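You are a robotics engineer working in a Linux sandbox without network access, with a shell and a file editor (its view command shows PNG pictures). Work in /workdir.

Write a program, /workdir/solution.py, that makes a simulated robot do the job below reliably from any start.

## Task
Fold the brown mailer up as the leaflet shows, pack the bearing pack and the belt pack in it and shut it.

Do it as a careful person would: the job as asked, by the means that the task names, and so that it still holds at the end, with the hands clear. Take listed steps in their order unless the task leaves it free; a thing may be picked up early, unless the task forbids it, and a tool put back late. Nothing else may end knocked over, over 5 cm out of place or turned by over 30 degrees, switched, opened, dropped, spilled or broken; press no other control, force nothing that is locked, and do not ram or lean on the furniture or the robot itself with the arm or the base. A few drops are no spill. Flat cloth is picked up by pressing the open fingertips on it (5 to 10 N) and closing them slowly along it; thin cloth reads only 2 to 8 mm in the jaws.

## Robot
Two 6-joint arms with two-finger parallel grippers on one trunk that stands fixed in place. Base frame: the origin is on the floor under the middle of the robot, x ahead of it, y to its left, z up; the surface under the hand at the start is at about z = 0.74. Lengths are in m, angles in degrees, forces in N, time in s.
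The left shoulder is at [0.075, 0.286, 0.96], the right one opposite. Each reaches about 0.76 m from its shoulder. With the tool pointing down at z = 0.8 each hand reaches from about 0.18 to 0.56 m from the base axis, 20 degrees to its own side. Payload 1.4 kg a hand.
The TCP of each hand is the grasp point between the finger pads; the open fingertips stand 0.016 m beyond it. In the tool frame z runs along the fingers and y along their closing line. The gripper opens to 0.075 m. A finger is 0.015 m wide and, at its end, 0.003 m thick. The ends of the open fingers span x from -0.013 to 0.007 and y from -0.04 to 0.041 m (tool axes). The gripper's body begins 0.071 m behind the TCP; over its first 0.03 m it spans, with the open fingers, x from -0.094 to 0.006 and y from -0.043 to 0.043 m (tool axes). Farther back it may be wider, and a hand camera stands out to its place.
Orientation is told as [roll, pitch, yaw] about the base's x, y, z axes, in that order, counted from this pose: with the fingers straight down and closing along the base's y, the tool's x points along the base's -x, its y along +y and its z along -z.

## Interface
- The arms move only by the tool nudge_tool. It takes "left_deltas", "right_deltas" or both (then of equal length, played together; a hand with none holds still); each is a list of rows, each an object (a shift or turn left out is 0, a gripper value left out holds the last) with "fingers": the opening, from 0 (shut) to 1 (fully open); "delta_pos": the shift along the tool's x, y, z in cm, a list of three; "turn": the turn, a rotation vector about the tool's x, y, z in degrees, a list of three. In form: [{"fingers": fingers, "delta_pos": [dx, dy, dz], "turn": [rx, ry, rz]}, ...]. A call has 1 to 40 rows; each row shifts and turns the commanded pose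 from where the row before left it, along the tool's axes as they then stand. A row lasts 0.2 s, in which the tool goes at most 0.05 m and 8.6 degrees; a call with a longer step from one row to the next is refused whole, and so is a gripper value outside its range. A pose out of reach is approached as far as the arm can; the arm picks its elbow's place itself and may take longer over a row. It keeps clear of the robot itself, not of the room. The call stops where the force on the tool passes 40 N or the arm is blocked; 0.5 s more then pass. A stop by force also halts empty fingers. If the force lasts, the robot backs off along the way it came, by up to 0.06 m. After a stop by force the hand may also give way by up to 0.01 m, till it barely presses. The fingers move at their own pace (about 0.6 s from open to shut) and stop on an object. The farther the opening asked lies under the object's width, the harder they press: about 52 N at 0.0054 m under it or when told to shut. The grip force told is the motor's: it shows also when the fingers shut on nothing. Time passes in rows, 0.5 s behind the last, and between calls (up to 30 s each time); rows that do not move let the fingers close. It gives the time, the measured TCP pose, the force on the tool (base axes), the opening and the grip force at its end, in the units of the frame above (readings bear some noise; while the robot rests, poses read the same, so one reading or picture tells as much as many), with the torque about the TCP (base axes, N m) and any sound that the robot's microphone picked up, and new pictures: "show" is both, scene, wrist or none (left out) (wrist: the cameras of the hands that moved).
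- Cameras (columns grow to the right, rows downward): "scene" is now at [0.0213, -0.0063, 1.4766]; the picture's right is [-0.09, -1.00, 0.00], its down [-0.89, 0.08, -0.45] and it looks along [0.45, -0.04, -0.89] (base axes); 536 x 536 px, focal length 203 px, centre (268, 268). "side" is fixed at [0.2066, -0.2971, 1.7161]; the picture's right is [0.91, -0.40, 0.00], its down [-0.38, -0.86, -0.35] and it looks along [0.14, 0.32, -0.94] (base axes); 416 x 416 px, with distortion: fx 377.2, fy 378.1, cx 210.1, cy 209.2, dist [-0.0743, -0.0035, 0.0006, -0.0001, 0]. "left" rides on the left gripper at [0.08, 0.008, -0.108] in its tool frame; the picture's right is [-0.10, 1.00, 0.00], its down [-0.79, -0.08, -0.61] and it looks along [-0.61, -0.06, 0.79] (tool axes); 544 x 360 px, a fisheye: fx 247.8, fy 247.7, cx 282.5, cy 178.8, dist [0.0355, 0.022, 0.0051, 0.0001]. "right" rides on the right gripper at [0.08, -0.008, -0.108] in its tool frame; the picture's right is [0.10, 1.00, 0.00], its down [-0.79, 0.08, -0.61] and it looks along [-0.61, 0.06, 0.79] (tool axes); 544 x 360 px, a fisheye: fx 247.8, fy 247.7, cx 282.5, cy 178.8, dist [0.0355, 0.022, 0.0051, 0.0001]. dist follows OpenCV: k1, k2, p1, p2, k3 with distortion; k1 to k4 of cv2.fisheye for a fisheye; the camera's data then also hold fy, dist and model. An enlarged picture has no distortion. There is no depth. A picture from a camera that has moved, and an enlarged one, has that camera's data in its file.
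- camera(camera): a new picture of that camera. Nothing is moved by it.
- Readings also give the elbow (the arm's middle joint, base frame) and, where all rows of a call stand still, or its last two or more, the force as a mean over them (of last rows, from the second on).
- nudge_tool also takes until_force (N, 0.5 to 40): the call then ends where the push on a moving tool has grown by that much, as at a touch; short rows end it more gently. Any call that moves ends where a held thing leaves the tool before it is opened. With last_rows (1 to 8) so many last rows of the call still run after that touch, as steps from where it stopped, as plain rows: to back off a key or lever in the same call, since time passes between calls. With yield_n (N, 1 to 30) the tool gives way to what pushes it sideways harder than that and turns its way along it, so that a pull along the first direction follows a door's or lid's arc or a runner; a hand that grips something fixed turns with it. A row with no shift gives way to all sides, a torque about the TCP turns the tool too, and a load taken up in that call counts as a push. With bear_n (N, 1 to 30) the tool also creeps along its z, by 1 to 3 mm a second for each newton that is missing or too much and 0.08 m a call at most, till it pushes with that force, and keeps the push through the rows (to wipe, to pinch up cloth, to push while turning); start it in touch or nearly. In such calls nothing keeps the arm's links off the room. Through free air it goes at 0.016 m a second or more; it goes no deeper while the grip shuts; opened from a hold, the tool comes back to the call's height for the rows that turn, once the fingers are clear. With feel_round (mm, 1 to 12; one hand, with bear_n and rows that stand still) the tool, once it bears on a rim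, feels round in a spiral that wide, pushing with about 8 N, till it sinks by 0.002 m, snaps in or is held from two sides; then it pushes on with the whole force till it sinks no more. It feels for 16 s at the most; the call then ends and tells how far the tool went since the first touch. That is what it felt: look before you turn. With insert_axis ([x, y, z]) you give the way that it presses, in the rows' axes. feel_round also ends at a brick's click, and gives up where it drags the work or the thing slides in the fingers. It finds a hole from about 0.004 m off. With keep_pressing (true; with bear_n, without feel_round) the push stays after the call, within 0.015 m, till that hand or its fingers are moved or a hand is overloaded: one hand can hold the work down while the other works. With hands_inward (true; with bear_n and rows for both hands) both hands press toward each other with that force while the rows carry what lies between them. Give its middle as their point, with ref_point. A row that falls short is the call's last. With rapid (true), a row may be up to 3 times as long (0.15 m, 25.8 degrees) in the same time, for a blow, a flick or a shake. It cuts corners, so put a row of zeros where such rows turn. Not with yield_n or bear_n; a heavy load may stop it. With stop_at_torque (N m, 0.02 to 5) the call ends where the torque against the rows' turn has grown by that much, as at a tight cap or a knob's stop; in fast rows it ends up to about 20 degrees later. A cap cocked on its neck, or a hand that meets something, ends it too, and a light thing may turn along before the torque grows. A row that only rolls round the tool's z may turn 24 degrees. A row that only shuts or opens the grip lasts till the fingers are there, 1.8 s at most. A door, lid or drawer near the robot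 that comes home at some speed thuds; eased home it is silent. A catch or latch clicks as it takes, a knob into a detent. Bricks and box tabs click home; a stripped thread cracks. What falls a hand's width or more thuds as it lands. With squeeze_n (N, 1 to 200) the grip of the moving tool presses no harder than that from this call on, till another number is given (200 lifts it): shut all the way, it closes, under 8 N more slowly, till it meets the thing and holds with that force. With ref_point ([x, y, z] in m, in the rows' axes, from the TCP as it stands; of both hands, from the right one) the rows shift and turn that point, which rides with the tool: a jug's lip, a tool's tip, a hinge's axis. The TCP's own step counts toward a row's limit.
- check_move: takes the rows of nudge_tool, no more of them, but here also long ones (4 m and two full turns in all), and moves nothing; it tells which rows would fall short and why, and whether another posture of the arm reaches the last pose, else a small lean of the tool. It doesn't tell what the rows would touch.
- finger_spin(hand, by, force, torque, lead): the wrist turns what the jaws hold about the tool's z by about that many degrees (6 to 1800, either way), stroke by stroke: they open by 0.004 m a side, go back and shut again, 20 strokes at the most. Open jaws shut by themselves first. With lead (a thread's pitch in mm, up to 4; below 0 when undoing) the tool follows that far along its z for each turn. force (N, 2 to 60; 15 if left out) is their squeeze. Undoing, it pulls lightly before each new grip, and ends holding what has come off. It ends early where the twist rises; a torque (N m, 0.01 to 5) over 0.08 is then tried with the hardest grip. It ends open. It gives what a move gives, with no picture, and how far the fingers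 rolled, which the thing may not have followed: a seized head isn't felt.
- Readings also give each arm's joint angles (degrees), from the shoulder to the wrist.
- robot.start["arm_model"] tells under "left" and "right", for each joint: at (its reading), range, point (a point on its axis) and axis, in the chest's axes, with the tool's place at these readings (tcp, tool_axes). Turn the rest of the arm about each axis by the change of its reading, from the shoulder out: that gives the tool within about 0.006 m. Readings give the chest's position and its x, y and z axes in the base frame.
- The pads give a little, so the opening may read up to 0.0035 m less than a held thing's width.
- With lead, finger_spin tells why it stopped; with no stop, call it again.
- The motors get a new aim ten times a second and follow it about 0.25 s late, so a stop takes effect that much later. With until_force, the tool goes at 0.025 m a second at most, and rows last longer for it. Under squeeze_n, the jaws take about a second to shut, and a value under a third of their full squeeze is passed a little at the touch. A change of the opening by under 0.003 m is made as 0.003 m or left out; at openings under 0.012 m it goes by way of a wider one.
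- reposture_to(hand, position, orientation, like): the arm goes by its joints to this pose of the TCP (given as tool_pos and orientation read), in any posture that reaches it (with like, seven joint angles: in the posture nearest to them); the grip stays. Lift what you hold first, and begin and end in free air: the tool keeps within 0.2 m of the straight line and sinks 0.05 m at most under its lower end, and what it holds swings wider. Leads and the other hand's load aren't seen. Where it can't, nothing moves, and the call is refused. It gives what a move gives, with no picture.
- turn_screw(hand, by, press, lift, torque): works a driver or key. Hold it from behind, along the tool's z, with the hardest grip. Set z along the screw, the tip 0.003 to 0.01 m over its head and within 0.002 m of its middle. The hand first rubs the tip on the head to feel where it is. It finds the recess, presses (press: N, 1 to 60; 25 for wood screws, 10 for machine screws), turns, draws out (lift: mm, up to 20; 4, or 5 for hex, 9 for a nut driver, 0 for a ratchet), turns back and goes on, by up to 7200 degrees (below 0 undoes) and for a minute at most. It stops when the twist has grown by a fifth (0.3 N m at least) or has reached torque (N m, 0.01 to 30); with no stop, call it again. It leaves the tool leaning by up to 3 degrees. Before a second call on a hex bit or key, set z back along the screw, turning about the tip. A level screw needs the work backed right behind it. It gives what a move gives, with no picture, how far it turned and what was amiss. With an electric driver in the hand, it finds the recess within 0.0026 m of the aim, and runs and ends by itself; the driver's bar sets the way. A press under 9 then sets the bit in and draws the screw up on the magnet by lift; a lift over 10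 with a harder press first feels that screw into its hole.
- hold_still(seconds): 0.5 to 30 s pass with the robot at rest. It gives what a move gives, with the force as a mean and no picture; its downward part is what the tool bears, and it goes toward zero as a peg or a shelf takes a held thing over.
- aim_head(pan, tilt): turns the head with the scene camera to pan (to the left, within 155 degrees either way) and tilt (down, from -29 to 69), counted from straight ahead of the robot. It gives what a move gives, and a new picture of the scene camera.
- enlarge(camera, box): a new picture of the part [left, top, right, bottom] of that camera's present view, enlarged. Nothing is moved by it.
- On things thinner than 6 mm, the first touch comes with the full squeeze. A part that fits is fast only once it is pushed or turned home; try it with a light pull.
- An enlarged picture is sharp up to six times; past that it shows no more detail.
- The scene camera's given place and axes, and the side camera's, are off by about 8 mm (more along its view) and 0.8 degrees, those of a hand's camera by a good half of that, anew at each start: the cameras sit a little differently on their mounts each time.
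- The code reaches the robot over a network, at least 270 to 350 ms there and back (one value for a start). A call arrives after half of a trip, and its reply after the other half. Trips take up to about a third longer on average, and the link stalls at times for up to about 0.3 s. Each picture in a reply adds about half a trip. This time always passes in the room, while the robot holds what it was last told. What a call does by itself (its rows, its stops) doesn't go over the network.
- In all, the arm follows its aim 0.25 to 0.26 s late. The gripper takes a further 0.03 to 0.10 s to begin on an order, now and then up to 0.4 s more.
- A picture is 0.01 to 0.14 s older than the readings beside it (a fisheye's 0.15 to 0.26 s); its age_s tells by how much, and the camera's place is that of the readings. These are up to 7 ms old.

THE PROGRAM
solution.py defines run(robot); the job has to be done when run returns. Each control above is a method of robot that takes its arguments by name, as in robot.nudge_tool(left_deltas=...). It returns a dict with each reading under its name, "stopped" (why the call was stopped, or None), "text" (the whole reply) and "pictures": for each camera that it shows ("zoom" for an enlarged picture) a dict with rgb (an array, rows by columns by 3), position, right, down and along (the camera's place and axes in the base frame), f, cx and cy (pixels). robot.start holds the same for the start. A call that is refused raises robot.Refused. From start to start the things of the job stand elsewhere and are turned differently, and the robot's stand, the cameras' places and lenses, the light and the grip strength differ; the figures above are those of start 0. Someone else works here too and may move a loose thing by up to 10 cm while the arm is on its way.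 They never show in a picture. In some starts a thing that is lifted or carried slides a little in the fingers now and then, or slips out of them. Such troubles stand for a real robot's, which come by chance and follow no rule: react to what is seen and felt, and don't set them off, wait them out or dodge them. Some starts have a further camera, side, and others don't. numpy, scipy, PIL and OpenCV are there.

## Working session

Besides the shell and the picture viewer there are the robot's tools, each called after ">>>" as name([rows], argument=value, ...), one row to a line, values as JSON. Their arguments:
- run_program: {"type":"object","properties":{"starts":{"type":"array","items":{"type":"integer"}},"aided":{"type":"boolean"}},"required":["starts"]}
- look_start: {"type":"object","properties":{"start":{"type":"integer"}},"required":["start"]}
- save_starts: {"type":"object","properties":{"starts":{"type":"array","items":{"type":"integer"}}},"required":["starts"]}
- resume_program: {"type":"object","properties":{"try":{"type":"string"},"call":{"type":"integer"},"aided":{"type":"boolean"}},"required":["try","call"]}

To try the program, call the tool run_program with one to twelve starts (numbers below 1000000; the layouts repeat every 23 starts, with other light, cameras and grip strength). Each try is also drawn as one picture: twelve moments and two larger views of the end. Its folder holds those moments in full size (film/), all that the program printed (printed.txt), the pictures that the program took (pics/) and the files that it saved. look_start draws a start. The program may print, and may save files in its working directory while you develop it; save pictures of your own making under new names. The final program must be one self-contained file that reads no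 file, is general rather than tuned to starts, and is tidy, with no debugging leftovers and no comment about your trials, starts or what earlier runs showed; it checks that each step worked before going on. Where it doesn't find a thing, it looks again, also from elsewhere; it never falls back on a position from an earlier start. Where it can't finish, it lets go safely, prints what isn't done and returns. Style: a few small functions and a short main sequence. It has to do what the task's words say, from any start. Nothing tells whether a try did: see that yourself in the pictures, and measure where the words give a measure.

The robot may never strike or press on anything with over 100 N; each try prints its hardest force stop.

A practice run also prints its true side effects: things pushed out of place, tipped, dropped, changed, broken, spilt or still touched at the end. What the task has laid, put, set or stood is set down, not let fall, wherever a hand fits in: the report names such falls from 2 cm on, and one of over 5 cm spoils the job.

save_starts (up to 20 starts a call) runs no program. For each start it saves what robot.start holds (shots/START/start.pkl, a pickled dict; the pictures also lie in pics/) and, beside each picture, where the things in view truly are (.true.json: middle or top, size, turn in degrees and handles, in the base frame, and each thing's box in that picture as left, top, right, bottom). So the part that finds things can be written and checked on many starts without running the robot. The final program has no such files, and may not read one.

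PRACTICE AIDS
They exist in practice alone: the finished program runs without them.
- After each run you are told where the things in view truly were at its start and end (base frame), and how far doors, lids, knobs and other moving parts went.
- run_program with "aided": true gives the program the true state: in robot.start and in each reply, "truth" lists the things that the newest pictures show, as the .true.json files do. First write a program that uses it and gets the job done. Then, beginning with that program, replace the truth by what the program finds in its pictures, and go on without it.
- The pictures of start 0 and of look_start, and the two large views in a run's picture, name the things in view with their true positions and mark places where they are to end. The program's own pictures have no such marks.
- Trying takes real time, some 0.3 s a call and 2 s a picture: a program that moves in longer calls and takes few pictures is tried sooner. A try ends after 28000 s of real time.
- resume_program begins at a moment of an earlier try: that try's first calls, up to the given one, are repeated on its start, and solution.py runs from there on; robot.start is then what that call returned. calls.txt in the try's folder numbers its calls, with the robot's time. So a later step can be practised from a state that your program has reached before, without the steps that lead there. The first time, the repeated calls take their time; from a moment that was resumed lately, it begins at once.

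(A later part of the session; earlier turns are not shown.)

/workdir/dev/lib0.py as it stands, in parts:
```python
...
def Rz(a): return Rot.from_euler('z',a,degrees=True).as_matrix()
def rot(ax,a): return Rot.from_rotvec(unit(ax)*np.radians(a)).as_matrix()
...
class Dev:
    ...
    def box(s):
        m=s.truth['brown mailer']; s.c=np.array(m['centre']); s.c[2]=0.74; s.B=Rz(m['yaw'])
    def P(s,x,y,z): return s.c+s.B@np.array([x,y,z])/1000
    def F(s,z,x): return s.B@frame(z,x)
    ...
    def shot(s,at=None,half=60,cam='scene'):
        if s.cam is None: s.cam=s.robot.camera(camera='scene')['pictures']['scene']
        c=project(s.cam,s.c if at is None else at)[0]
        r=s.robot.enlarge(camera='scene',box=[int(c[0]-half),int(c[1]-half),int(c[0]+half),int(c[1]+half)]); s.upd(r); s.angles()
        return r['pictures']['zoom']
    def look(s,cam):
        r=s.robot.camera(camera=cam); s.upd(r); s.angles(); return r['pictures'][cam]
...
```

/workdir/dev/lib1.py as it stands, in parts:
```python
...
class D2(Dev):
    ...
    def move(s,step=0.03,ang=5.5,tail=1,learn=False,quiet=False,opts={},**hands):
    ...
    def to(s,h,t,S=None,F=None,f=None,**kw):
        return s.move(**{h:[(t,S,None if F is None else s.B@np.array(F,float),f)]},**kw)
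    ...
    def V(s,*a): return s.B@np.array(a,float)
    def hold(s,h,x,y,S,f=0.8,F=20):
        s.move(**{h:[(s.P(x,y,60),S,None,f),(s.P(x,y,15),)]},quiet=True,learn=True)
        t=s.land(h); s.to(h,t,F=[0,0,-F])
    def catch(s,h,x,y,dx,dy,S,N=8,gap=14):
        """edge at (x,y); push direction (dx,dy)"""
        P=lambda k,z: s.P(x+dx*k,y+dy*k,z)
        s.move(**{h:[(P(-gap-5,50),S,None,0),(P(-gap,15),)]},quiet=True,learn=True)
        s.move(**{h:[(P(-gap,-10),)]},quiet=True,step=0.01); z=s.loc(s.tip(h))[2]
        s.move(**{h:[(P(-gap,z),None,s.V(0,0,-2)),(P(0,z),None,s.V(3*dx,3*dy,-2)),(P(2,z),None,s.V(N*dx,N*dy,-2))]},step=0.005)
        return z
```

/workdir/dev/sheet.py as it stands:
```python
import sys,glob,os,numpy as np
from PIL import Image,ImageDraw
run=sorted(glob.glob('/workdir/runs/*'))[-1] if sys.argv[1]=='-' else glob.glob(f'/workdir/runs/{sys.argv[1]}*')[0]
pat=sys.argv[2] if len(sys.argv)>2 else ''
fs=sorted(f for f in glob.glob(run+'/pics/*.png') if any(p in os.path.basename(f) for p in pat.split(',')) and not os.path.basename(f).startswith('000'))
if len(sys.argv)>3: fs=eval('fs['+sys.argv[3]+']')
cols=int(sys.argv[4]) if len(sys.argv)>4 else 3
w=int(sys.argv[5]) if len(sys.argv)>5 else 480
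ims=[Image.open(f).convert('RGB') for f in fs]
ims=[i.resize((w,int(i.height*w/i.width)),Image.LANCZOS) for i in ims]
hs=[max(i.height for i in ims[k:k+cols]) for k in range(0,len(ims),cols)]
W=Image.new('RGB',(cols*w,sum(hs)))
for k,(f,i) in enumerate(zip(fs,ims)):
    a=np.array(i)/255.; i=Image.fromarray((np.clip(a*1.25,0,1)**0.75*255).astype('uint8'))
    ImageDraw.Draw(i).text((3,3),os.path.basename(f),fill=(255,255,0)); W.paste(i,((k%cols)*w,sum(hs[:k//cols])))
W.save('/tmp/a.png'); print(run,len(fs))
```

View /tmp/a.png

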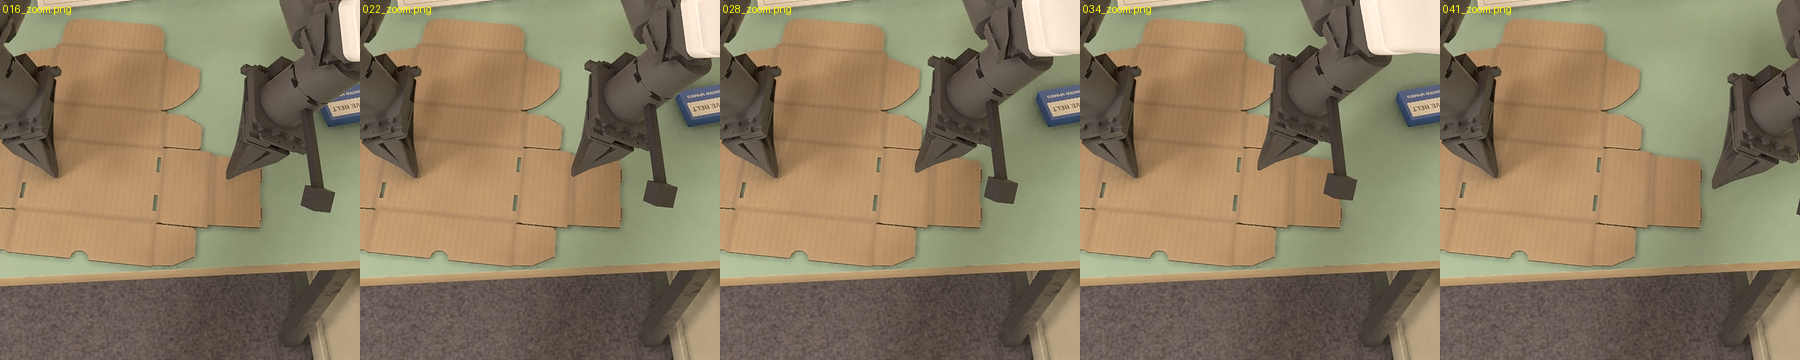

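```bash
cd /workdir; cat > dev/e3.py <<'EOF'
def run(robot):
    d=D2(robot); d.box(); V=d.V; P=d.P
    d.hold('left',-40,0,d.F([0.5,0,-1],[0,-1,0]),f=0)
    R=d.F([-0.14,0,-1],[0,-1,0])
    z=d.catch('right',208,0,-1,0,R)
    def arc(a0,a1):
        w=[]
        for a in np.radians(np.arange(a0,a1+1,6)):
            w.append((P(149+57*np.cos(a),0,z+58*np.sin(a)),None,V(-8*np.cos(a)-1.5*np.sin(a),0,-8*np.sin(a)+1.5*np.cos(a))))
        d.move(right=w,step=0.01); d.look('right')
    arc(6,48); arc(54,72); arc(78,90)
    d.shot(P(100,0,0),60)
    d.move(right=[(P(149,0,80),),(P(215,0,70),),(P(215,0,30),)]); d.look('right')
    R=d.F([-0.8,0,-1],[0,-1,0])
    for x,zz in [(140,40),(120,45),(100,45),(80,45),(60,40)]:
        d.to('right',P(x,0,zz),R,step=0.01); d.look('right')
        if x in (120,60): d.shot(P(100,0,0),60)
        d.to('right',P(190,0,zz-10),step=0.02); d.look('right')
    robot.hold_still(seconds=20)
    d.look('right')
    d.shot(d.P(100,0,0),60)
EOF
cat dev/lib0.py dev/kin.py dev/lib1.py dev/e3.py > solution.py
```

```text
(no output)
```

>>> run_program(starts=[21], aided=true)

```text
start 21: the program ran to its end; ended at 81 s after 40 calls; force stops 0; side effects: spares box is still touched; picture: runs/013_start21/film.png
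truly, at the start (base frame, m): brown mailer middle [0.459, 0.015, 0.741], turned -99.0 degrees; bearing pack middle [0.484, 0.314, 0.748], turned -34.0 degrees; brown mailer inside top [0.463, 0.014, 0.743], turned -99.0 degrees; belt pack middle [0.551, -0.329, 0.748], turned 99.0 degrees; brown mailer left front ear middle [0.398, 0.134, 0.741], turned to -0.0 degrees (shut 90.0, open 0.0); brown mailer front wall middle [0.379, 0.028, 0.741], turned to 0.0 degrees (shut 90.0, open 0.0); brown mailer right front ear middle [0.363, -0.079, 0.741], turned to -0.0 degrees (shut 90.0, open 0.0); brown mailer left outer wall middle [0.478, 0.131, 0.741], turned to -0.0 degrees (shut 90.0, open 0.0); brown mailer left wall top middle [0.484, 0.163, 0.741], turned to 0.0 degrees (shut 90.0, open 0.0); brown mailer left inner wall middle [0.489, 0.194, 0.741], turned to 0.0 degrees (shut 90.0, open 0.0); brown mailer right wall top middle [0.435, -0.133, 0.741], turned to 0.0 degrees (shut 90.0, open 0.0); brown mailer right inner wall middle [0.43, -0.165, 0.741], turned to 0.0 degrees (shut 90.0, open 0.0); brown mailer right outer wall middle [0.44, -0.101, 0.741], turned to -0.0 degrees (shut 90.0, open 0.0); brown mailer left back ear middle [0.556, 0.108, 0.741], turned to 0.0 degrees (shut 90.0, open 0.0); brown mailer right back ear middle [0.521, -0.105, 0.741], turned to 0.0 degrees (shut 90.0, open 0.0); brown mailer back wall middle [0.54, 0.002, 0.741], turned to -0.0 degrees (shut 90.0, open 0.0)
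truly, at the end (base frame, m): brown mailer middle [0.459, 0.016, 0.741], turned -99.0 degrees; bearing pack middle [0.484, 0.314, 0.748], turned -34.0 degrees; brown mailer inside top [0.463, 0.015, 0.743], turned -99.0 degrees; belt pack middle [0.551, -0.329, 0.748], turned 99.0 degrees; brown mailer right inner wall middle [0.43, -0.162, 0.75], turned to 17.9 degrees (shut 90.0, open 0.0); brown mailer right wall top middle [0.435, -0.132, 0.742], turned to -1.2 degrees (shut 90.0, open 0.0); brown mailer left outer wall middle [0.478, 0.132, 0.742], turned to 0.0 degrees (shut 90.0, open 0.0); brown mailer right outer wall middle [0.44, -0.1, 0.742], turned to 0.1 degrees (shut 90.0, open 0.0); brown mailer front wall middle [0.379, 0.029, 0.742], turned to 0.0 degrees (shut 90.0, open 0.0); brown mailer back wall middle [0.54, 0.003, 0.741], turned to 0.0 degrees (shut 90.0, open 0.0); brown mailer left front ear middle [0.398, 0.135, 0.742], turned to 0.0 degrees (shut 90.0, open 0.0); brown mailer left wall top middle [0.483, 0.164, 0.742], turned to -0.0 degrees (shut 90.0, open 0.0); brown mailer left back ear middle [0.556, 0.109, 0.742], turned to 0.0 degrees (shut 90.0, open 0.0); brown mailer right front ear middle [0.363, -0.078, 0.742], turned to -0.0 degrees (shut 90.0, open 0.0); brown mailer left inner wall middle [0.488, 0.195, 0.742], turned to -0.0 degrees (shut 90.0, open 0.0); brown mailer right back ear middle [0.521, -0.104, 0.742], turned to 0.0 degrees (shut 90.0, open 0.0)
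truly, parts that move: brown mailer left front ear turns from 90 (shut) to 0 (open) degrees: -0 at the start, -0 to -0 on the way, 0 at the end; brown mailer front wall turns from 90 (shut) to 0 (open) degrees: 0 at the start, 0 to 0 on the way, 0 at the end; brown mailer right front ear turns from 90 (shut) to 0 (open) degrees: -0 at the start, -0 to -0 on the way, -0 at the end; brown mailer left outer wall turns from 90 (shut) to 0 (open) degrees: -0 at the start, -0 to -0 on the way, 0 at the end; brown mailer left wall top turns from 90 (shut) to 0 (open) degrees: 0 at the start, 0 to 0 on the way, -0 at the end; brown mailer left inner wall turns from 90 (shut) to 0 (open) degrees: 0 at the start, 0 to 0 on the way, -0 at the end; brown mailer right wall top turns from 90 (shut) to 0 (open) degrees: 0 at the start, -1.3 to 13.7 on the way, -1.2 at the end; brown mailer right inner wall turns from 90 (shut) to 0 (open) degrees: 0 at the start, 0 to 41.8 on the way, 17.9 at the end
```

```bash
cd /workdir; cat $(ls -d runs/* | tail -1)/log.txt; python3 dev/sheet.py - zoom : 4 400
```

```text
5 l des [-40.   0. -10.] err [ 2.  -0.4 12.7] rot [-0.1 -0.7  0. ] F [-0.5  0.1  6.3] o 0.0  
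7 l des [-40.    0.    2.7] err [-0.3 -1.8 -4.8] rot [-0.  -0.1 -0.1] F [-0.5 -4.1 21.4] o 0.0  
14 r des [206.    0.   -1.9] err [-0.  -2.4  1. ] rot [-0.9  0.3 -0.1] F [13.2 -5.6  4.1] o 0.0  
17 r des [187.1  -0.   41.3] err [ 11.8  -1.8 -13.6] rot [-0.6 -2.6 -0.2] F [10.1 -0.2 -1.8] o 0.0  
   TRUTH [-1. -0.  1.] -99.0 0 {'right inner wall': 14.1, 'right wall top': 13.7}
19 r des [166.6   0.   53.3] err [ 21.   -2.8 -11.5] rot [-1.6 -3.6 -0.4] F [12.5 -6.5  6.6] o 0.0  
   TRUTH [-1. -0.  1.] -99.0 0 {'right inner wall': 36.4, 'right wall top': 11.5}
22 r des [149.   -0.   56.1] err [ 38.6  -3.  -15. ] rot [-1.6 -7.  -0.6] F [12.9 -5.2  7.9] o 0.0  
   TRUTH [-1. -0.  1.] -99.0 0 {'right inner wall': 40.8, 'right wall top': 5.5}
   TRUTH [-1. -0.  1.] -99.0 0 {'right inner wall': 40.8, 'right wall top': 5.5}
25 r des [215.  -0.  30.] err [ 0.7 -1.4 -3.4] rot [-0.2 -0.2 -0.1] F [-0.2  0.2  1.6] o 0.0  
   TRUTH [-1. -0.  1.] -99.0 0 {'right inner wall': 17.9, 'right wall top': -1.3}
29 r des [140.  -0.  40.] err [ 0.  -1.1 -1.3] rot [ 0.4 -0.5  0.3] F [-0.9  0.6  3.5] o 0.0  
   TRUTH [-1. -0.  1.] -99.0 0 {'right wall top': -1.3, 'right inner wall': 17.9}
31 r des [190.  -0.  30.] err [ 1.  -1.1 -2.9] rot [-0.  -0.5 -0.1] F [-1.3 -0.8  2.4] o 0.0  
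   TRUTH [-1. -0.  1.] -99.0 0 {'right inner wall': 17.9, 'right wall top': -1.3}
34 r des [120.  -0.  45.] err [ 1.6 -1.2 -3.9] rot [-0.1  0.3 -0.1] F [ 3.7 -5.6  1.6] o 0.0  
   TRUTH [-1. -0.  1.] -99.0 0 {'right wall top': -1.3, 'right inner wall': 17.9}
   TRUTH [-1. -0.  1.] -99.0 0 {'right wall top': -1.3, 'right inner wall': 17.9}
37 r des [190.  -0.  35.] err [ 1.9 -1.1 -4.6] rot [-0.5 -0.6 -0.3] F [-1.1  6.7 -3.9] o 0.0  
   TRUTH [-1. -0.  1.] -99.0 0 {'right inner wall': 17.9, 'right wall top': -1.2}
41 r des [100.  -0.  45.] err [1.6 1.2 0.2] rot [ 0.1  0.2 -0.1] F [ 2.9 -6.7  2.4] o 0.0  
   TRUTH [-1. -0.  1.] -99.0 0 {'right wall top': -1.2, 'right inner wall': 17.9}
43 r des [190.  -0.  35.] err [ 2.8 -4.6 -3.1] rot [-0.8 -0.7  0. ] F [-1.2  6.7 -4.3] o 0.0  
   TRUTH [-1. -0.  1.] -99.0 0 {'right inner wall': 17.9, 'right wall top': -1.2}
47 r des [80. -0. 45.] err [ 0.4  1.1 -0.8] rot [0.1 0.3 0.1] F [ 3.6 -7.4  2.3] o 0.0  
   TRUTH [-1. -0.  1.] -99.0 0 {'right wall top': -1.2, 'right inner wall': 17.9}
50 r des [190.  -0.  35.] err [ 0.7 -2.5 -4.2] rot [-0.7 -0.6 -0.2] F [-1.   7.2 -2.7] o 0.0  
   TRUTH [-1. -0.  1.] -99.0 0 {'right inner wall': 17.9, 'right wall top': -1.2}
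54 r des [60. -0. 40.] err [ 1.8 -0.3  1.4] rot [0.1 0.2 0.2] F [ 2.8 -7.   2.9] o 0.0  
   TRUTH [-1. -0.  1.] -99.0 0 {'right wall top': -1.2, 'right inner wall': 17.9}
   TRUTH [-1. -0.  1.] -99.0 0 {'right wall top': -1.2, 'right inner wall': 17.9}
58 r des [190.  -0.  30.] err [ 1.8 -2.6 -5.4] rot [-0.6 -0.7 -0.1] F [-0.4  7.5 -4. ] o 0.0  
   TRUTH [-1. -0.  1.] -99.0 0 {'right inner wall': 17.9, 'right wall top': -1.2}
   TRUTH [-1. -0.  1.] -99.0 0 {'right inner wall': 17.9, 'right wall top': -1.2}
   TRUTH [-1. -0.  1.] -99.0 0 {'right inner wall': 17.9, 'right wall top': -1.2}
/workdir/runs/013_start21 4
```

View /tmp/a.png

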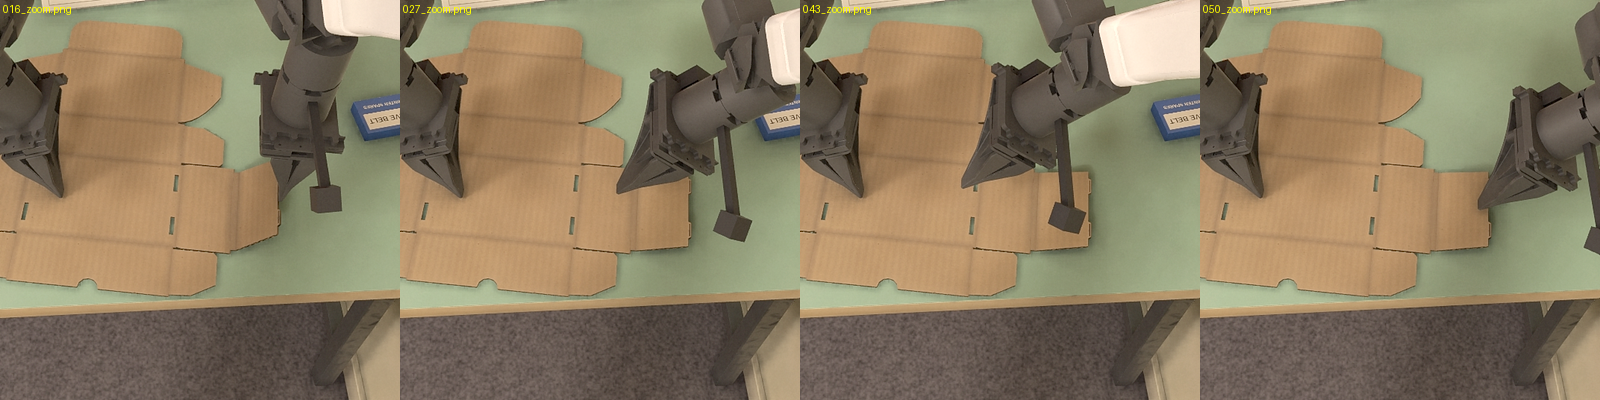

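```bash
cd /workdir; cat $(ls -d runs/* | tail -1)/calls.txt | sed -n '8,16p'; cat > dev/e3.py <<'EOF'
def run(robot):
    d=D2(robot); d.box(); V=d.V; P=d.P
    d.hold('left',-40,0,d.F([0.5,0,-1],[0,-1,0]),f=0)
    R=d.F([-0.14,0,-1],[0,-1,0])
    z=d.catch('right',208,0,-1,0,R)
    def arc(a0,a1):
        w=[]
        for a in np.radians(np.arange(a0,a1+1,6)):
            w.append((P(149+57*np.cos(a),0,z+58*np.sin(a)),None,V(-8*np.cos(a)-4*np.sin(a),0,-8*np.sin(a)+4*np.cos(a)*min(1,a*3))))
        d.move(right=w,step=0.01); d.look('right')
    arc(6,60)
    d.move(right=[(P(190,0,70),),(P(230,0,70),),(P(230,0,30),)]); d.look('right')
    R=d.F([-0.7,0,-1],[0,-1,0])
    d.move(right=[(P(225,0,6),R),(P(190,0,6),R)]); d.look('right')
    for x,zz in [(180,25),(160,35),(140,40),(120,45),(100,45),(80,45),(60,40)]:
        d.to('right',P(x,0,zz),R,step=0.01); d.look('right')
        if x in (140,100,60): d.shot(P(100,0,0),60)
        d.to('right',P(190,0,6),step=0.02,quiet=True); d.look('right')
    robot.hold_still(seconds=20)
    d.look('right')
    d.shot(d.P(100,0,0),60)
EOF
cat dev/lib0.py dev/kin.py dev/lib1.py dev/e3.py > solution.py
```

```text
8 17.3 s camera
9 19.4 s nudge_tool
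10 19.8 s camera
11 21.6 s nudge_tool
12 22.0 s camera
13 22.5 s enlarge
14 25.4 s nudge_tool
15 25.8 s camera
16 28.6 s nudge_tool
```

>>> run_program(starts=[21], aided=true)

```text
start 21: the program ran to its end; ended at 89 s after 46 calls; force stops 0; side effects: spares box is still touched; spares box right inner is still touched; picture: runs/014_start21/film.png
truly, at the start (base frame, m): brown mailer middle [0.459, 0.015, 0.741], turned -99.0 degrees; bearing pack middle [0.484, 0.314, 0.748], turned -34.0 degrees; brown mailer inside top [0.463, 0.014, 0.743], turned -99.0 degrees; belt pack middle [0.551, -0.329, 0.748], turned 99.0 degrees; brown mailer left front ear middle [0.398, 0.134, 0.741], turned to -0.0 degrees (shut 90.0, open 0.0); brown mailer front wall middle [0.379, 0.028, 0.741], turned to 0.0 degrees (shut 90.0, open 0.0); brown mailer right front ear middle [0.363, -0.079, 0.741], turned to -0.0 degrees (shut 90.0, open 0.0); brown mailer left outer wall middle [0.478, 0.131, 0.741], turned to -0.0 degrees (shut 90.0, open 0.0); brown mailer left wall top middle [0.484, 0.163, 0.741], turned to 0.0 degrees (shut 90.0, open 0.0); brown mailer left inner wall middle [0.489, 0.194, 0.741], turned to 0.0 degrees (shut 90.0, open 0.0); brown mailer right wall top middle [0.435, -0.133, 0.741], turned to 0.0 degrees (shut 90.0, open 0.0); brown mailer right inner wall middle [0.43, -0.165, 0.741], turned to 0.0 degrees (shut 90.0, open 0.0); brown mailer right outer wall middle [0.44, -0.101, 0.741], turned to -0.0 degrees (shut 90.0, open 0.0); brown mailer left back ear middle [0.556, 0.108, 0.741], turned to 0.0 degrees (shut 90.0, open 0.0); brown mailer right back ear middle [0.521, -0.105, 0.741], turned to 0.0 degrees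 (shut 90.0, open 0.0); brown mailer back wall middle [0.54, 0.002, 0.741], turned to -0.0 degrees (shut 90.0, open 0.0)
truly, at the end (base frame, m): brown mailer middle [0.459, 0.017, 0.741], turned -99.0 degrees; bearing pack middle [0.484, 0.314, 0.748], turned -34.0 degrees; brown mailer inside top [0.463, 0.017, 0.743], turned -99.0 degrees; belt pack middle [0.551, -0.329, 0.748], turned 99.0 degrees; brown mailer right inner wall middle [0.431, -0.162, 0.743], turned to 6.8 degrees (shut 90.0, open 0.0); brown mailer right wall top middle [0.436, -0.131, 0.742], turned to -3.5 degrees (shut 90.0, open 0.0); brown mailer left outer wall middle [0.478, 0.133, 0.742], turned to 0.9 degrees (shut 90.0, open 0.0); brown mailer right outer wall middle [0.441, -0.099, 0.742], turned to 0.3 degrees (shut 90.0, open 0.0); brown mailer front wall middle [0.379, 0.03, 0.742], turned to 0.1 degrees (shut 90.0, open 0.0); brown mailer back wall middle [0.54, 0.005, 0.741], turned to 0.0 degrees (shut 90.0, open 0.0); brown mailer left front ear middle [0.397, 0.137, 0.742], turned to 0.0 degrees (shut 90.0, open 0.0); brown mailer left wall top middle [0.483, 0.165, 0.742], turned to -0.0 degrees (shut 90.0, open 0.0); brown mailer left back ear middle [0.556, 0.111, 0.742], turned to 0.0 degrees (shut 90.0, open 0.0); brown mailer right front ear middle [0.363, -0.076, 0.742], turned to -0.0 degrees (shut 90.0, open 0.0); brown mailer right back ear middle [0.522, -0.102, 0.742], turned to 0.0 degrees (shut 90.0, open 0.0); brown mailer left inner wall middle [0.488, 0.197, 0.743], turned to -0.0 degrees (shut 90.0, open 0.0)
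truly, parts that move: brown mailer left front ear turns from 90 (shut) to 0 (open) degrees: -0 at the start, -0 to -0 on the way, 0 at the end; brown mailer front wall turns from 90 (shut) to 0 (open) degrees: 0 at the start, 0 to 0.2 on the way, 0.1 at the end; brown mailer right front ear turns from 90 (shut) to 0 (open) degrees: -0 at the start, -0 to -0 on the way, -0 at the end; brown mailer left outer wall turns from 90 (shut) to 0 (open) degrees: -0 at the start, -0 to 0.9 on the way, 0.9 at the end; brown mailer left wall top turns from 90 (shut) to 0 (open) degrees: 0 at the start, 0 to 0 on the way, -0 at the end; brown mailer left inner wall turns from 90 (shut) to 0 (open) degrees: 0 at the start, 0 to 0 on the way, -0 at the end; brown mailer right wall top turns from 90 (shut) to 0 (open) degrees: 0 at the start, -4 to 12.1 on the way, -3.5 at the end; brown mailer right inner wall turns from 90 (shut) to 0 (open) degrees: 0 at the start, 0 to 128.3 on the way, 6.8 at the end
```

```bash
cd /workdir; cat $(ls -d runs/* | tail -1)/log.txt; python3 dev/sheet.py - zoom : 4 400
```

```text
5 l des [-40.   0. -10.] err [ 2.  -0.4 12.7] rot [-0.1 -0.7  0. ] F [-0.5  0.1  6.3] o 0.0  
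7 l des [-40.    0.    2.7] err [-0.2 -1.8 -4.8] rot [ 0.1 -0.1 -0.1] F [-0.6 -3.5 21.3] o 0.0  
14 r des [206.    0.   -1.8] err [ 0.5 -0.1  1. ] rot [-0.2 -0.2  0.1] F [13.3 -7.8  4.2] o 0.0  
17 r des [177.5  -0.   48.4] err [-13.4   0.9   5.8] rot [0.5 2.1 0.1] F [ 5.4 -0.1  5.2] o 0.0  
   TRUTH [-2.  1.  1.] -99.0 0 {'right inner wall': 82.1, 'left outer wall': 0.9, 'right wall top': 6.7}
20 r des [230.  -0.  30.] err [-1.4 -3.  -3.5] rot [-0.7  0.6 -0. ] F [-0.2  0.2  2.9] o 0.0  
   TRUTH [-2.  1.  1.] -99.0 0 {'right inner wall': 41.3, 'left outer wall': 0.9}
23 r des [190.  -0.   6.] err [ 4.2  1.5 -3.7] rot [ 0.6 -1.5 -0. ] F [ 0.5 -6.7  4.1] o 0.0  
   TRUTH [-2.  1.  1.] -99.0 0 {'right inner wall': 41.3, 'left outer wall': 0.9}
26 r des [180.   0.  25.] err [ 5.1 -0.5 -4.9] rot [-0.2 -0.8 -0.5] F [ 0.8 -0.5 -4.1] o 0.0  
   TRUTH [-2.  1.  1.] -99.0 0 {'right inner wall': 41.3, 'right wall top': 0.6, 'left outer wall': 0.9, 'right outer wall': 1.3}
   TRUTH [-2.  1.  1.] -99.0 0 {'right inner wall': 41.3, 'right wall top': 0.8, 'left outer wall': 0.9, 'right outer wall': 0.9}
30 r des [160.  -0.  35.] err [ 3.2 -2.3 -5.4] rot [-0.8 -0.3 -0.5] F [ 2.  -0.3 -4.2] o 0.0  
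   TRUTH [-2.  1.  1.] -99.0 0 {'right inner wall': 55.7, 'right wall top': 3.9, 'left outer wall': 0.9, 'right outer wall': 5.2}
   TRUTH [-2.  1.  1.] -99.0 0 {'right inner wall': 41.3, 'right wall top': 1.3, 'left outer wall': 0.9, 'right outer wall': 0.9}
36 r des [140.  -0.  40.] err [ 9.3 -1.4 -7.7] rot [-1.  -1.5 -0.6] F [ 3.8 -0.7 -4.5] o 0.0  
   TRUTH [-2.  1.  1.] -99.0 0 {'right inner wall': 73.1, 'right wall top': 7.9, 'right outer wall': 8.3, 'left outer wall': 0.9}
   TRUTH [-2.  1.  1.] -99.0 0 {'right inner wall': 73.1, 'right wall top': 7.9, 'right outer wall': 8.4, 'left outer wall': 0.9}
   TRUTH [-2.  1.  1.] -99.0 0 {'right inner wall': 41.3, 'right wall top': 1.3, 'left outer wall': 0.9, 'right outer wall': 0.9}
42 r des [120.  -0.  45.] err [10.6 -2.7 -7.4] rot [-1.  -1.9 -0.8] F [ 4.   0.3 -4.3] o 0.0  
   TRUTH [-2.  1.  1.] -99.0 0 {'right inner wall': 102.5, 'right wall top': 12.1, 'right outer wall': 10.5, 'left outer wall': 0.9}
   TRUTH [-2.  1.  1.] -99.0 0 {'right inner wall': 53.1, 'right wall top': 1.4, 'left outer wall': 0.9, 'right outer wall': 0.8}
48 r des [100.  -0.  45.] err [ 8.1 -1.9 -7.6] rot [-0.9 -1.6 -0.6] F [ 2.7 -0.1 -3.5] o 0.0  
   TRUTH [-2.  1.  1.] -99.0 0 {'right inner wall': 128.3, 'right outer wall': 6.7, 'right wall top': 9.2, 'left outer wall': 0.9}
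   TRUTH [-2.  1.  1.] -99.0 0 {'right inner wall': 128.3, 'right outer wall': 5.9, 'right wall top': 9.2, 'left outer wall': 0.9}
   TRUTH [-2.  1.  1.] -99.0 0 {'right inner wall': 69.2, 'right wall top': 1.4, 'left outer wall': 0.9}
55 r des [80. -0. 45.] err [ 3.8 -3.7 -6.4] rot [-0.5 -0.7 -0.1] F [ 2.7 -7.3  0.4] o 0.0  
   TRUTH [-2.  1.  1.] -99.0 0 {'right inner wall': 71.9, 'left outer wall': 0.9}
   TRUTH [-2.  1.  1.] -99.0 0 {'right inner wall': 13.7, 'right wall top': -4.0, 'left outer wall': 0.9}
63 r des [60. -0. 40.] err [ 0.4 -1.1 -0.2] rot [-0.2  0.4 -0.2] F [ 5.1 -7.4  2.1] o 0.0  
   TRUTH [-2.  1.  1.] -99.0 0 {'left outer wall': 0.9, 'right wall top': -1.5, 'right inner wall': 37.8}
   TRUTH [-2.  1.  1.] -99.0 0 {'left outer wall': 0.9, 'right wall top': -1.5, 'right inner wall': 37.8}
   TRUTH [-2.  1.  1.] -99.0 0 {'right inner wall': 8.9, 'right wall top': -3.5, 'left outer wall': 0.9}
   TRUTH [-2. -0.  1.] -99.0 0 {'right inner wall': 6.8, 'right wall top': -3.5, 'left outer wall': 0.9}
   TRUTH [-2. -0.  1.] -99.0 0 {'right inner wall': 6.8, 'right wall top': -3.5, 'left outer wall': 0.9}
/workdir/runs/014_start21 4
```

View /tmp/a.png

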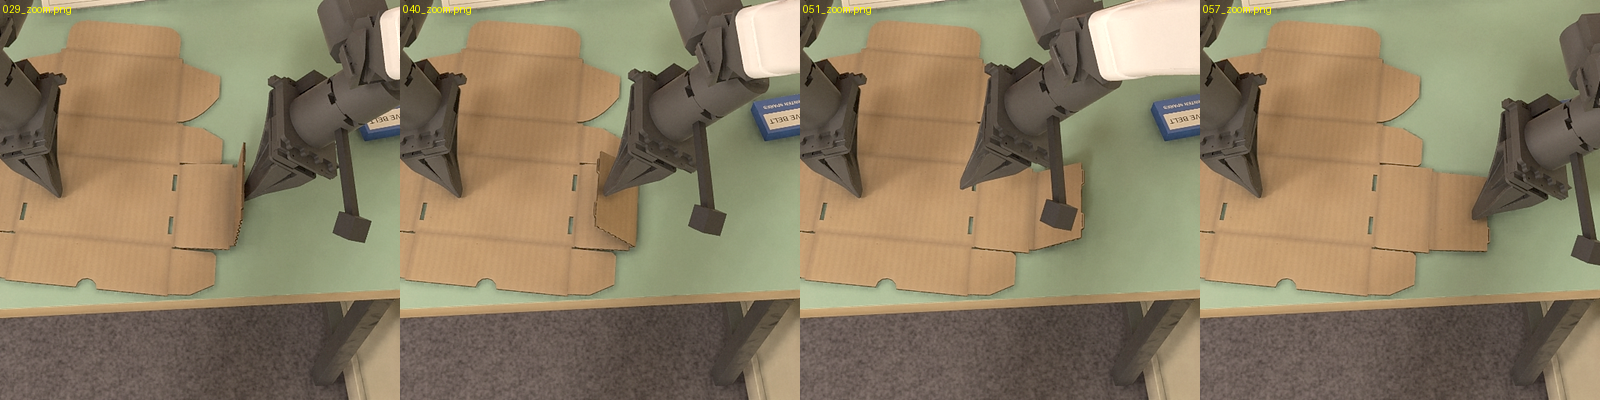

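```bash
cd /workdir
cat > dev/model.py <<'EOF'
def mirrored(half): return half+[(-x,y) for x,y in half[::-1]]
def flip(pts,sx=1,sy=1): return [(sx*x,sy*y) for x,y in pts]
EAR=[(85,54.5),(129.5,55),(133,58.5),(133,91),(110,106),(85,107.5)]
WING=[(77,113),(82,113),(89,116),(103,126),(115.5,140),(126,156),(126,189),(77,206)]
PANELS={'floor':(None,None,None,mirrored([(88.2,-52.5),(88.2,52.5)])),
 'front':('floor',(0,-52.5),(-1,0),mirrored([(85,-52.5),(85,-110),(10.5,-110),(7.5,-102.5),(0.1,-99.5)])),
 'back':('floor',(0,52.5),(1,0),mirrored([(85,52.5),(85,110.5)])),
 'lid':('back',(0,110.5),(1,0),mirrored([(77,110.5),(77,212.2)])),
 'tuck':('lid',(0,212.2),(1,0),mirrored([(72.5,212.2),(72.5,243),(70,253),(62,262),(52,264.5)]))}
for s,n in ((1,'R'),(-1,'L')):
    PANELS.update({'fear'+n:('front',(85*s,0),(0,-s),flip(EAR,s,-1)),'bear'+n:('back',(85*s,0),(0,-s),flip(EAR,s)),
     'wing'+n:('lid',(77*s,0),(0,-s),flip(WING,s)),
     'outer'+n:('floor',(88.2*s,0),(0,-s),flip([(88.2,-53.5),(146.3,-53.5),(146.3,53.5),(88.2,53.5)],s)),
     'top'+n:('outer'+n,(146.3*s,0),(0,-s),flip([(146.3,-49.5),(153.1,-49.5),(153.1,49.5),(146.3,49.5)],s)),
     'inner'+n:('top'+n,(153.1*s,0),(0,-s),flip([(153.1,-49.5),(208.5,-46.5),(208.5,46.5),(153.1,49.5)],s))})
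def panel_frames(ang):
    T={}
    for k,(par,piv,ax,_) in PANELS.items():
        if par is None: T[k]=(np.eye(3),np.zeros(3)); continue
        R,t=T[par]; Q=rot([*ax,0],ang.get(k,0)); c=np.array([*piv,1.5])
        T[k]=(R@Q,R@(c-Q@c)+t)
    return T
def cam_project(c,P):
    d=np.asarray(P)-c['position']; x,y,z=d@c['right'],d@c['down'],d@c['along']
    if c.get('model')=='fisheye':
        r=np.hypot(x,y)+1e-12; t=np.arctan2(r,z); k=t*np.polyval([*c['dist'][::-1],1],t*t)/r
    else: k=1/z
    return np.stack([c['cx']+c['f']*x*k,c['cy']+c.get('fy',c['f'])*y*k],-1)
EOF
cat > /tmp/k.py <<'EOF'
import os; os.chdir('/tmp')
for f in ('lib0','kin','model'): exec(open(f'/workdir/dev/{f}.py').read())
from scipy.optimize import least_squares
from scipy.ndimage import map_coordinates, gaussian_filter
# outline samples
m=np.zeros((2000,2000),'uint8')
for k,v in PANELS.items(): cv2.fillPoly(m,[np.round((np.array(v[3])+[250,150])*4).astype('int32')],1)
m=cv2.morphologyEx(m,cv2.MORPH_CLOSE,np.ones((17,17),'uint8'))
ct=max(cv2.findContours(m,cv2.RETR_EXTERNAL,cv2.CHAIN_APPROX_NONE)[0],key=len)[:,0]/4-[250,150]
tan=np.roll(ct,-8,0)-np.roll(ct,8,0); tan/=np.linalg.norm(tan,axis=1)[:,None]
O=ct[::12]; N=np.c_[-tan[::12,1],tan[::12,0]]
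if m[tuple(((O+N*2+[250,150])*4).astype(int)[:,::-1].T)].mean()>0.5: N=-N
def moved(c,x):
    Q=Rot.from_rotvec(x[3:]).as_matrix(); c=dict(c); c['position']=c['position']+x[:3]
    for k in ('right','down','along'): c[k]=Q@c[k]
    return c
def pnp(c,cen,B):
    im=gaussian_filter(c['rgb'].astype(float),(0.6,0.6,0)); S=im.sum(-1)+10; ch=(im[...,0]-im[...,1])/S
    W=lambda p,z: cen+np.c_[p,np.zeros(len(p))+z]@B.T/1000
    x=np.zeros(6)
    for rng in (30,20,10,5,3,3):
        cc=moved(c,x); z=np.where((np.c_[N,0*N[:,0]]@B.T*(cc['position']-W(O,0))).sum(1)>0,0.5,3.0)
        u=cam_project(cc,W(O,z)); t=cam_project(cc,W(O+np.c_[-N[:,1],N[:,0]]*0.5,z))-u; n=np.c_[t[:,1],-t[:,0]]; n/=np.linalg.norm(n,axis=1)[:,None]
        n*=np.sign((n*(cam_project(cc,W(O+N,z))-u)).sum(1))[:,None]
        s=np.arange(-rng-3,rng+3.1,0.5); pts=u[:,None]+n[:,None]*s[:,None]-0.5
        v=map_coordinates(ch,[pts[...,1],pts[...,0]],order=1,cval=np.nan)
        g=np.nan_to_num(np.where((v[:,:-12]>0.07)&(v[:,:-12]<0.2)&(v[:,12:]<-0.02),v[:,4:-8]-v[:,8:-4],0))
        i=g.argmax(1); ok=g.max(1)>0.03; tgt=u+n*s[6:-6][i][:,None]
        f=lambda x: np.r_[((cam_project(moved(c,x),W(O,z))-tgt)*n).sum(1)[ok],x[:3]/0.02,x[3:]/0.1]
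        x=least_squares(f,x,loss='cauchy',f_scale=max(0.7,rng/5)).x
    r=f(x)[:-6]
    return x,ok.sum(),np.median(abs(r)),moved(c,x)
res={}
for s in (21,18):
    D,Z,T=pickle.load(open(f'/workdir/runs/007_start{s}/data.pkl','rb'))
    mm=T['brown mailer']; cen=np.array(mm['centre']); cen[2]=0.74
    # yaw from pivots
    a=np.array(T['right inner wall']['centre'])-np.array(T['left inner wall']['centre']); B=Rz(np.degrees(np.arctan2(a[1],a[0])))
    x,n,r,_=pnp(Z[0],cen,B); print('scene',(x[:3]*1000).round(1),np.degrees(x[3:]).round(2),n,r)
    for d in D:
        if d['pic'] is None: continue
        c=d['pic']; x,n,r,cc=pnp(c,cen,B); p,R=d['meas']; tip=p+0.016*R[:,2]
        tt=cc['position']+Rot.from_rotvec(x[3:]).apply(tip-c['position'])
        print(s,d['h'][0],d['tag'],'cam',(x[:3]*1000).round(1),np.degrees(x[3:]).round(1),'tip',((tt-tip)*1000).round(1),n,round(r,2))
        res.setdefault((s,d['h']),[]).append((d,x,n,r,cc))
pickle.dump(res,open('/tmp/pnp.pkl','wb'))
EOF
python3 /tmp/k.py
```

```text
scene [-5.5  8.5 -7.2] [-1.06 -0.87 -1.09] 490 0.03379138521830499
21 l big cam [0. 0. 0.] [0. 0. 0.] tip [0. 0. 0.] 0 nan
21 l big cam [0. 0. 0.] [0. 0. 0.] tip [0. 0. 0.] 0 nan
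21 l small cam [0. 0. 0.] [0. 0. 0.] tip [0. 0. 0.] 0 nan
21 l big cam [0. 0. 0.] [0. 0. 0.] tip [0. 0. 0.] 0 nan
21 l big cam [0. 0. 0.] [0. 0. 0.] tip [0. 0. 0.] 0 nan
21 l small cam [0. 0. 0.] [0. 0. 0.] tip [0. 0. 0.] 0 nan
21 l big cam [0. 0. 0.] [0. 0. 0.] tip [0. 0. 0.] 0 nan
21 l big cam [0. 0. 0.] [0. 0. 0.] tip [ 0. -0.  0.] 0 nan
21 l small cam [0. 0. 0.] [0. 0. 0.] tip [0. 0. 0.] 0 nan
21 l big cam [0. 0. 0.] [0. 0. 0.] tip [0. 0. 0.] 0 nan
21 l big cam [0. 0. 0.] [0. 0. 0.] tip [0. 0. 0.] 0 nan
21 l small cam [0. 0. 0.] [0. 0. 0.] tip [0. 0. 0.] 0 nan
21 l big cam [0. 0. 0.] [0. 0. 0.] tip [0. 0. 0.] 0 nan
21 r big cam [ 3.2  0.8 -2.5] [1.5 0.8 1.9] tip [-1.1  4.4 -0.6] 305 0.47
21 r big cam [ 1.4 -5.3  2. ] [0.8 0.1 2.9] tip [-0.3  1.3  2.3] 341 0.02
21 r small cam [ 1.6 -6.2  2.1] [ 0.8 -0.3  2.6] tip [ 0.4 -0.1  3.1] 355 0.01
21 r big cam [ 1.4 -5.4  3.6] [0.6 1.1 2.6] tip [-0.3  0.7  1.4] 239 0.01
21 r big cam [ 5.2 -1.8 -4.5] [ 2.6 -0.3  1.7] tip [ 3.9  4.6 -1.4] 263 0.46
21 r big cam [ 1.   2.7 -1.1] [ 1.5 -0.3  2.3] tip [-2.6  5.4  1.8] 324 0.03
21 r big cam [ 1.  -4.4  2.3] [0.8 0.2 3. ] tip [-1.4  2.4  2.4] 264 0.04
21 r small cam [ 1.5 -5.2  2. ] [0.7 0.2 2.4] tip [-0.   0.5  2. ] 314 0.02
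21 r big cam [ 5.6 -5.5 -0.6] [1.8 0.  2.2] tip [3.7 0.8 1. ] 260 0.06
21 r big cam [ 5.4 -2.8 -2.2] [ 2.4 -0.5  2. ] tip [3.9 3.7 1.1] 299 0.08
21 r small cam [ 4.9 -2.6 -2.7] [ 2.3 -0.7  1.9] tip [4.  3.4 0.7] 314 0.43
21 r big cam [ 4.  -8.6  0.5] [ 2.1 -0.   2.4] tip [ 2.8 -1.3  1.6] 261 0.45
scene [  9.1  -7.2 -18.9] [ 0.48 -0.89 -0.09] 511 0.026800013071050958
18 l big cam [ 4.2 -0.2 -2.3] [3.  0.9 2.7] tip [ 6.8  8.1 -8. ] 363 0.02
18 l big cam [ 8.1 -2.6 -4.7] [2.8 0.5 2.1] tip [ 6.6  6.3 -4.9] 386 0.48
18 l small cam [ 9.8 -1.3 -5.2] [2.6 0.5 2.4] tip [ 8.1  7.7 -5.1] 413 0.47
18 l big cam [-2.3 -1.   1.3] [3.5 1.2 2.4] tip [-0.5  6.2 -4.9] 316 0.02
18 l big cam [ 2.4 -0.3 -4.3] [ 3.3 -0.1  2. ] tip [ 5.3  8.  -8.4] 243 0.03
18 l small cam [ 2.9 -0.8 -4.7] [ 3.2 -0.5  2.1] tip [ 6.3  7.8 -8. ] 297 0.13
18 l big cam [ 4.6 -0.6 -2.4] [3.5 0.2 2.4] tip [ 6.7  9.1 -6.1] 231 0.03
18 l big cam [ 3.7 -0.3 -3.1] [ 3.  -0.   2.7] tip [ 6.6  9.  -6.2] 220 0.02
18 l small cam [ 4.  -0.8 -2.5] [ 2.8 -0.6  2.4] tip [ 7.7  7.7 -4.7] 215 0.04
18 l big cam [-2.8  0.   1.6] [3.6 1.2 2.6] tip [-0.5  6.6 -4.5] 369 0.02
18 l big cam [ 6.8 -2.4 -2.2] [3.5 2.3 2.2] tip [ 5.6  6.5 -9.6] 336 0.02
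18 l small cam [ 6.3 -2.2 -1.7] [3.6 2.  2.4] tip [ 6.4  6.7 -9.2] 316 0.02
18 l big cam [ 0.5 -1.6 -2.5] [ 2.8 -0.7  2.5] tip [ 4.2  6.8 -4.2] 311 0.06
18 r big cam [-4.8 -5.  -2.3] [ 3.  -1.  -1.1] tip [-2.5  0.9 -1.3] 325 0.03
18 r big cam [-5.7 -1.6 -5.8] [ 2.7  0.2 -0.1] tip [-5.8  2.5 -3.4] 450 0.47
18 r small cam [-5.9 -1.9 -5.6] [ 2.6  0.3 -0. ] tip [-6.4  2.1 -3.7] 454 0.25
18 r big cam [-6.1 -6.1 -9.7] [ 3.1 -0.7 -1.2] tip [-3.2  1.3 -6.2] 234 0.25
18 r big cam [-6.4 -3.5 -8.8] [ 2.7 -0.9 -0.9] tip [-3.3  1.7 -4.8] 295 0.02
18 r small cam [-6.  -4.2 -8.4] [ 2.6 -0.6 -1.2] tip [-3.   0.4 -4.6] 287 0.48
18 r big cam [-6.1 -1.8 -4.2] [ 3.1 -1.2 -0.6] tip [-3.4  3.8 -1.5] 386 0.01
18 r big cam [-6.3 -6.7 -8.5] [ 2.7 -1.1 -1.2] tip [-2.1 -1.4 -4.1] 363 0.44
18 r small cam [-6.  -4.  -8.7] [ 2.7 -1.2 -0.9] tip [-1.9  1.5 -4.2] 363 0.46
18 r big cam [-5.5 -5.9 -9.5] [ 2.8 -0.7 -1.7] tip [-2.1  0.3 -6.7] 333 0.05
18 r big cam [-4.7 -3.9 -7.4] [ 2.7 -0.9 -0.2] tip [-2.7  0.5 -2.1] 319 0.01
18 r small cam [-4.2 -4.3 -6.4] [ 2.6 -1.  -0.1] tip [-2.4 -0.1 -0.8] 309 0.01
18 r big cam [-5.6 -3.2 -9.3] [ 3.  -0.2 -1. ] tip [-4.1  2.4 -5.7] 362 0.03
numpy/_core/fromnumeric.py:3860: RuntimeWarning: Mean of empty slice.
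  return _methods._mean(a, axis=axis, dtype=dtype,
numpy/_core/_methods.py:144: RuntimeWarning: invalid value encountered in scalar divide
  ret = ret.dtype.type(ret / rcount)
```

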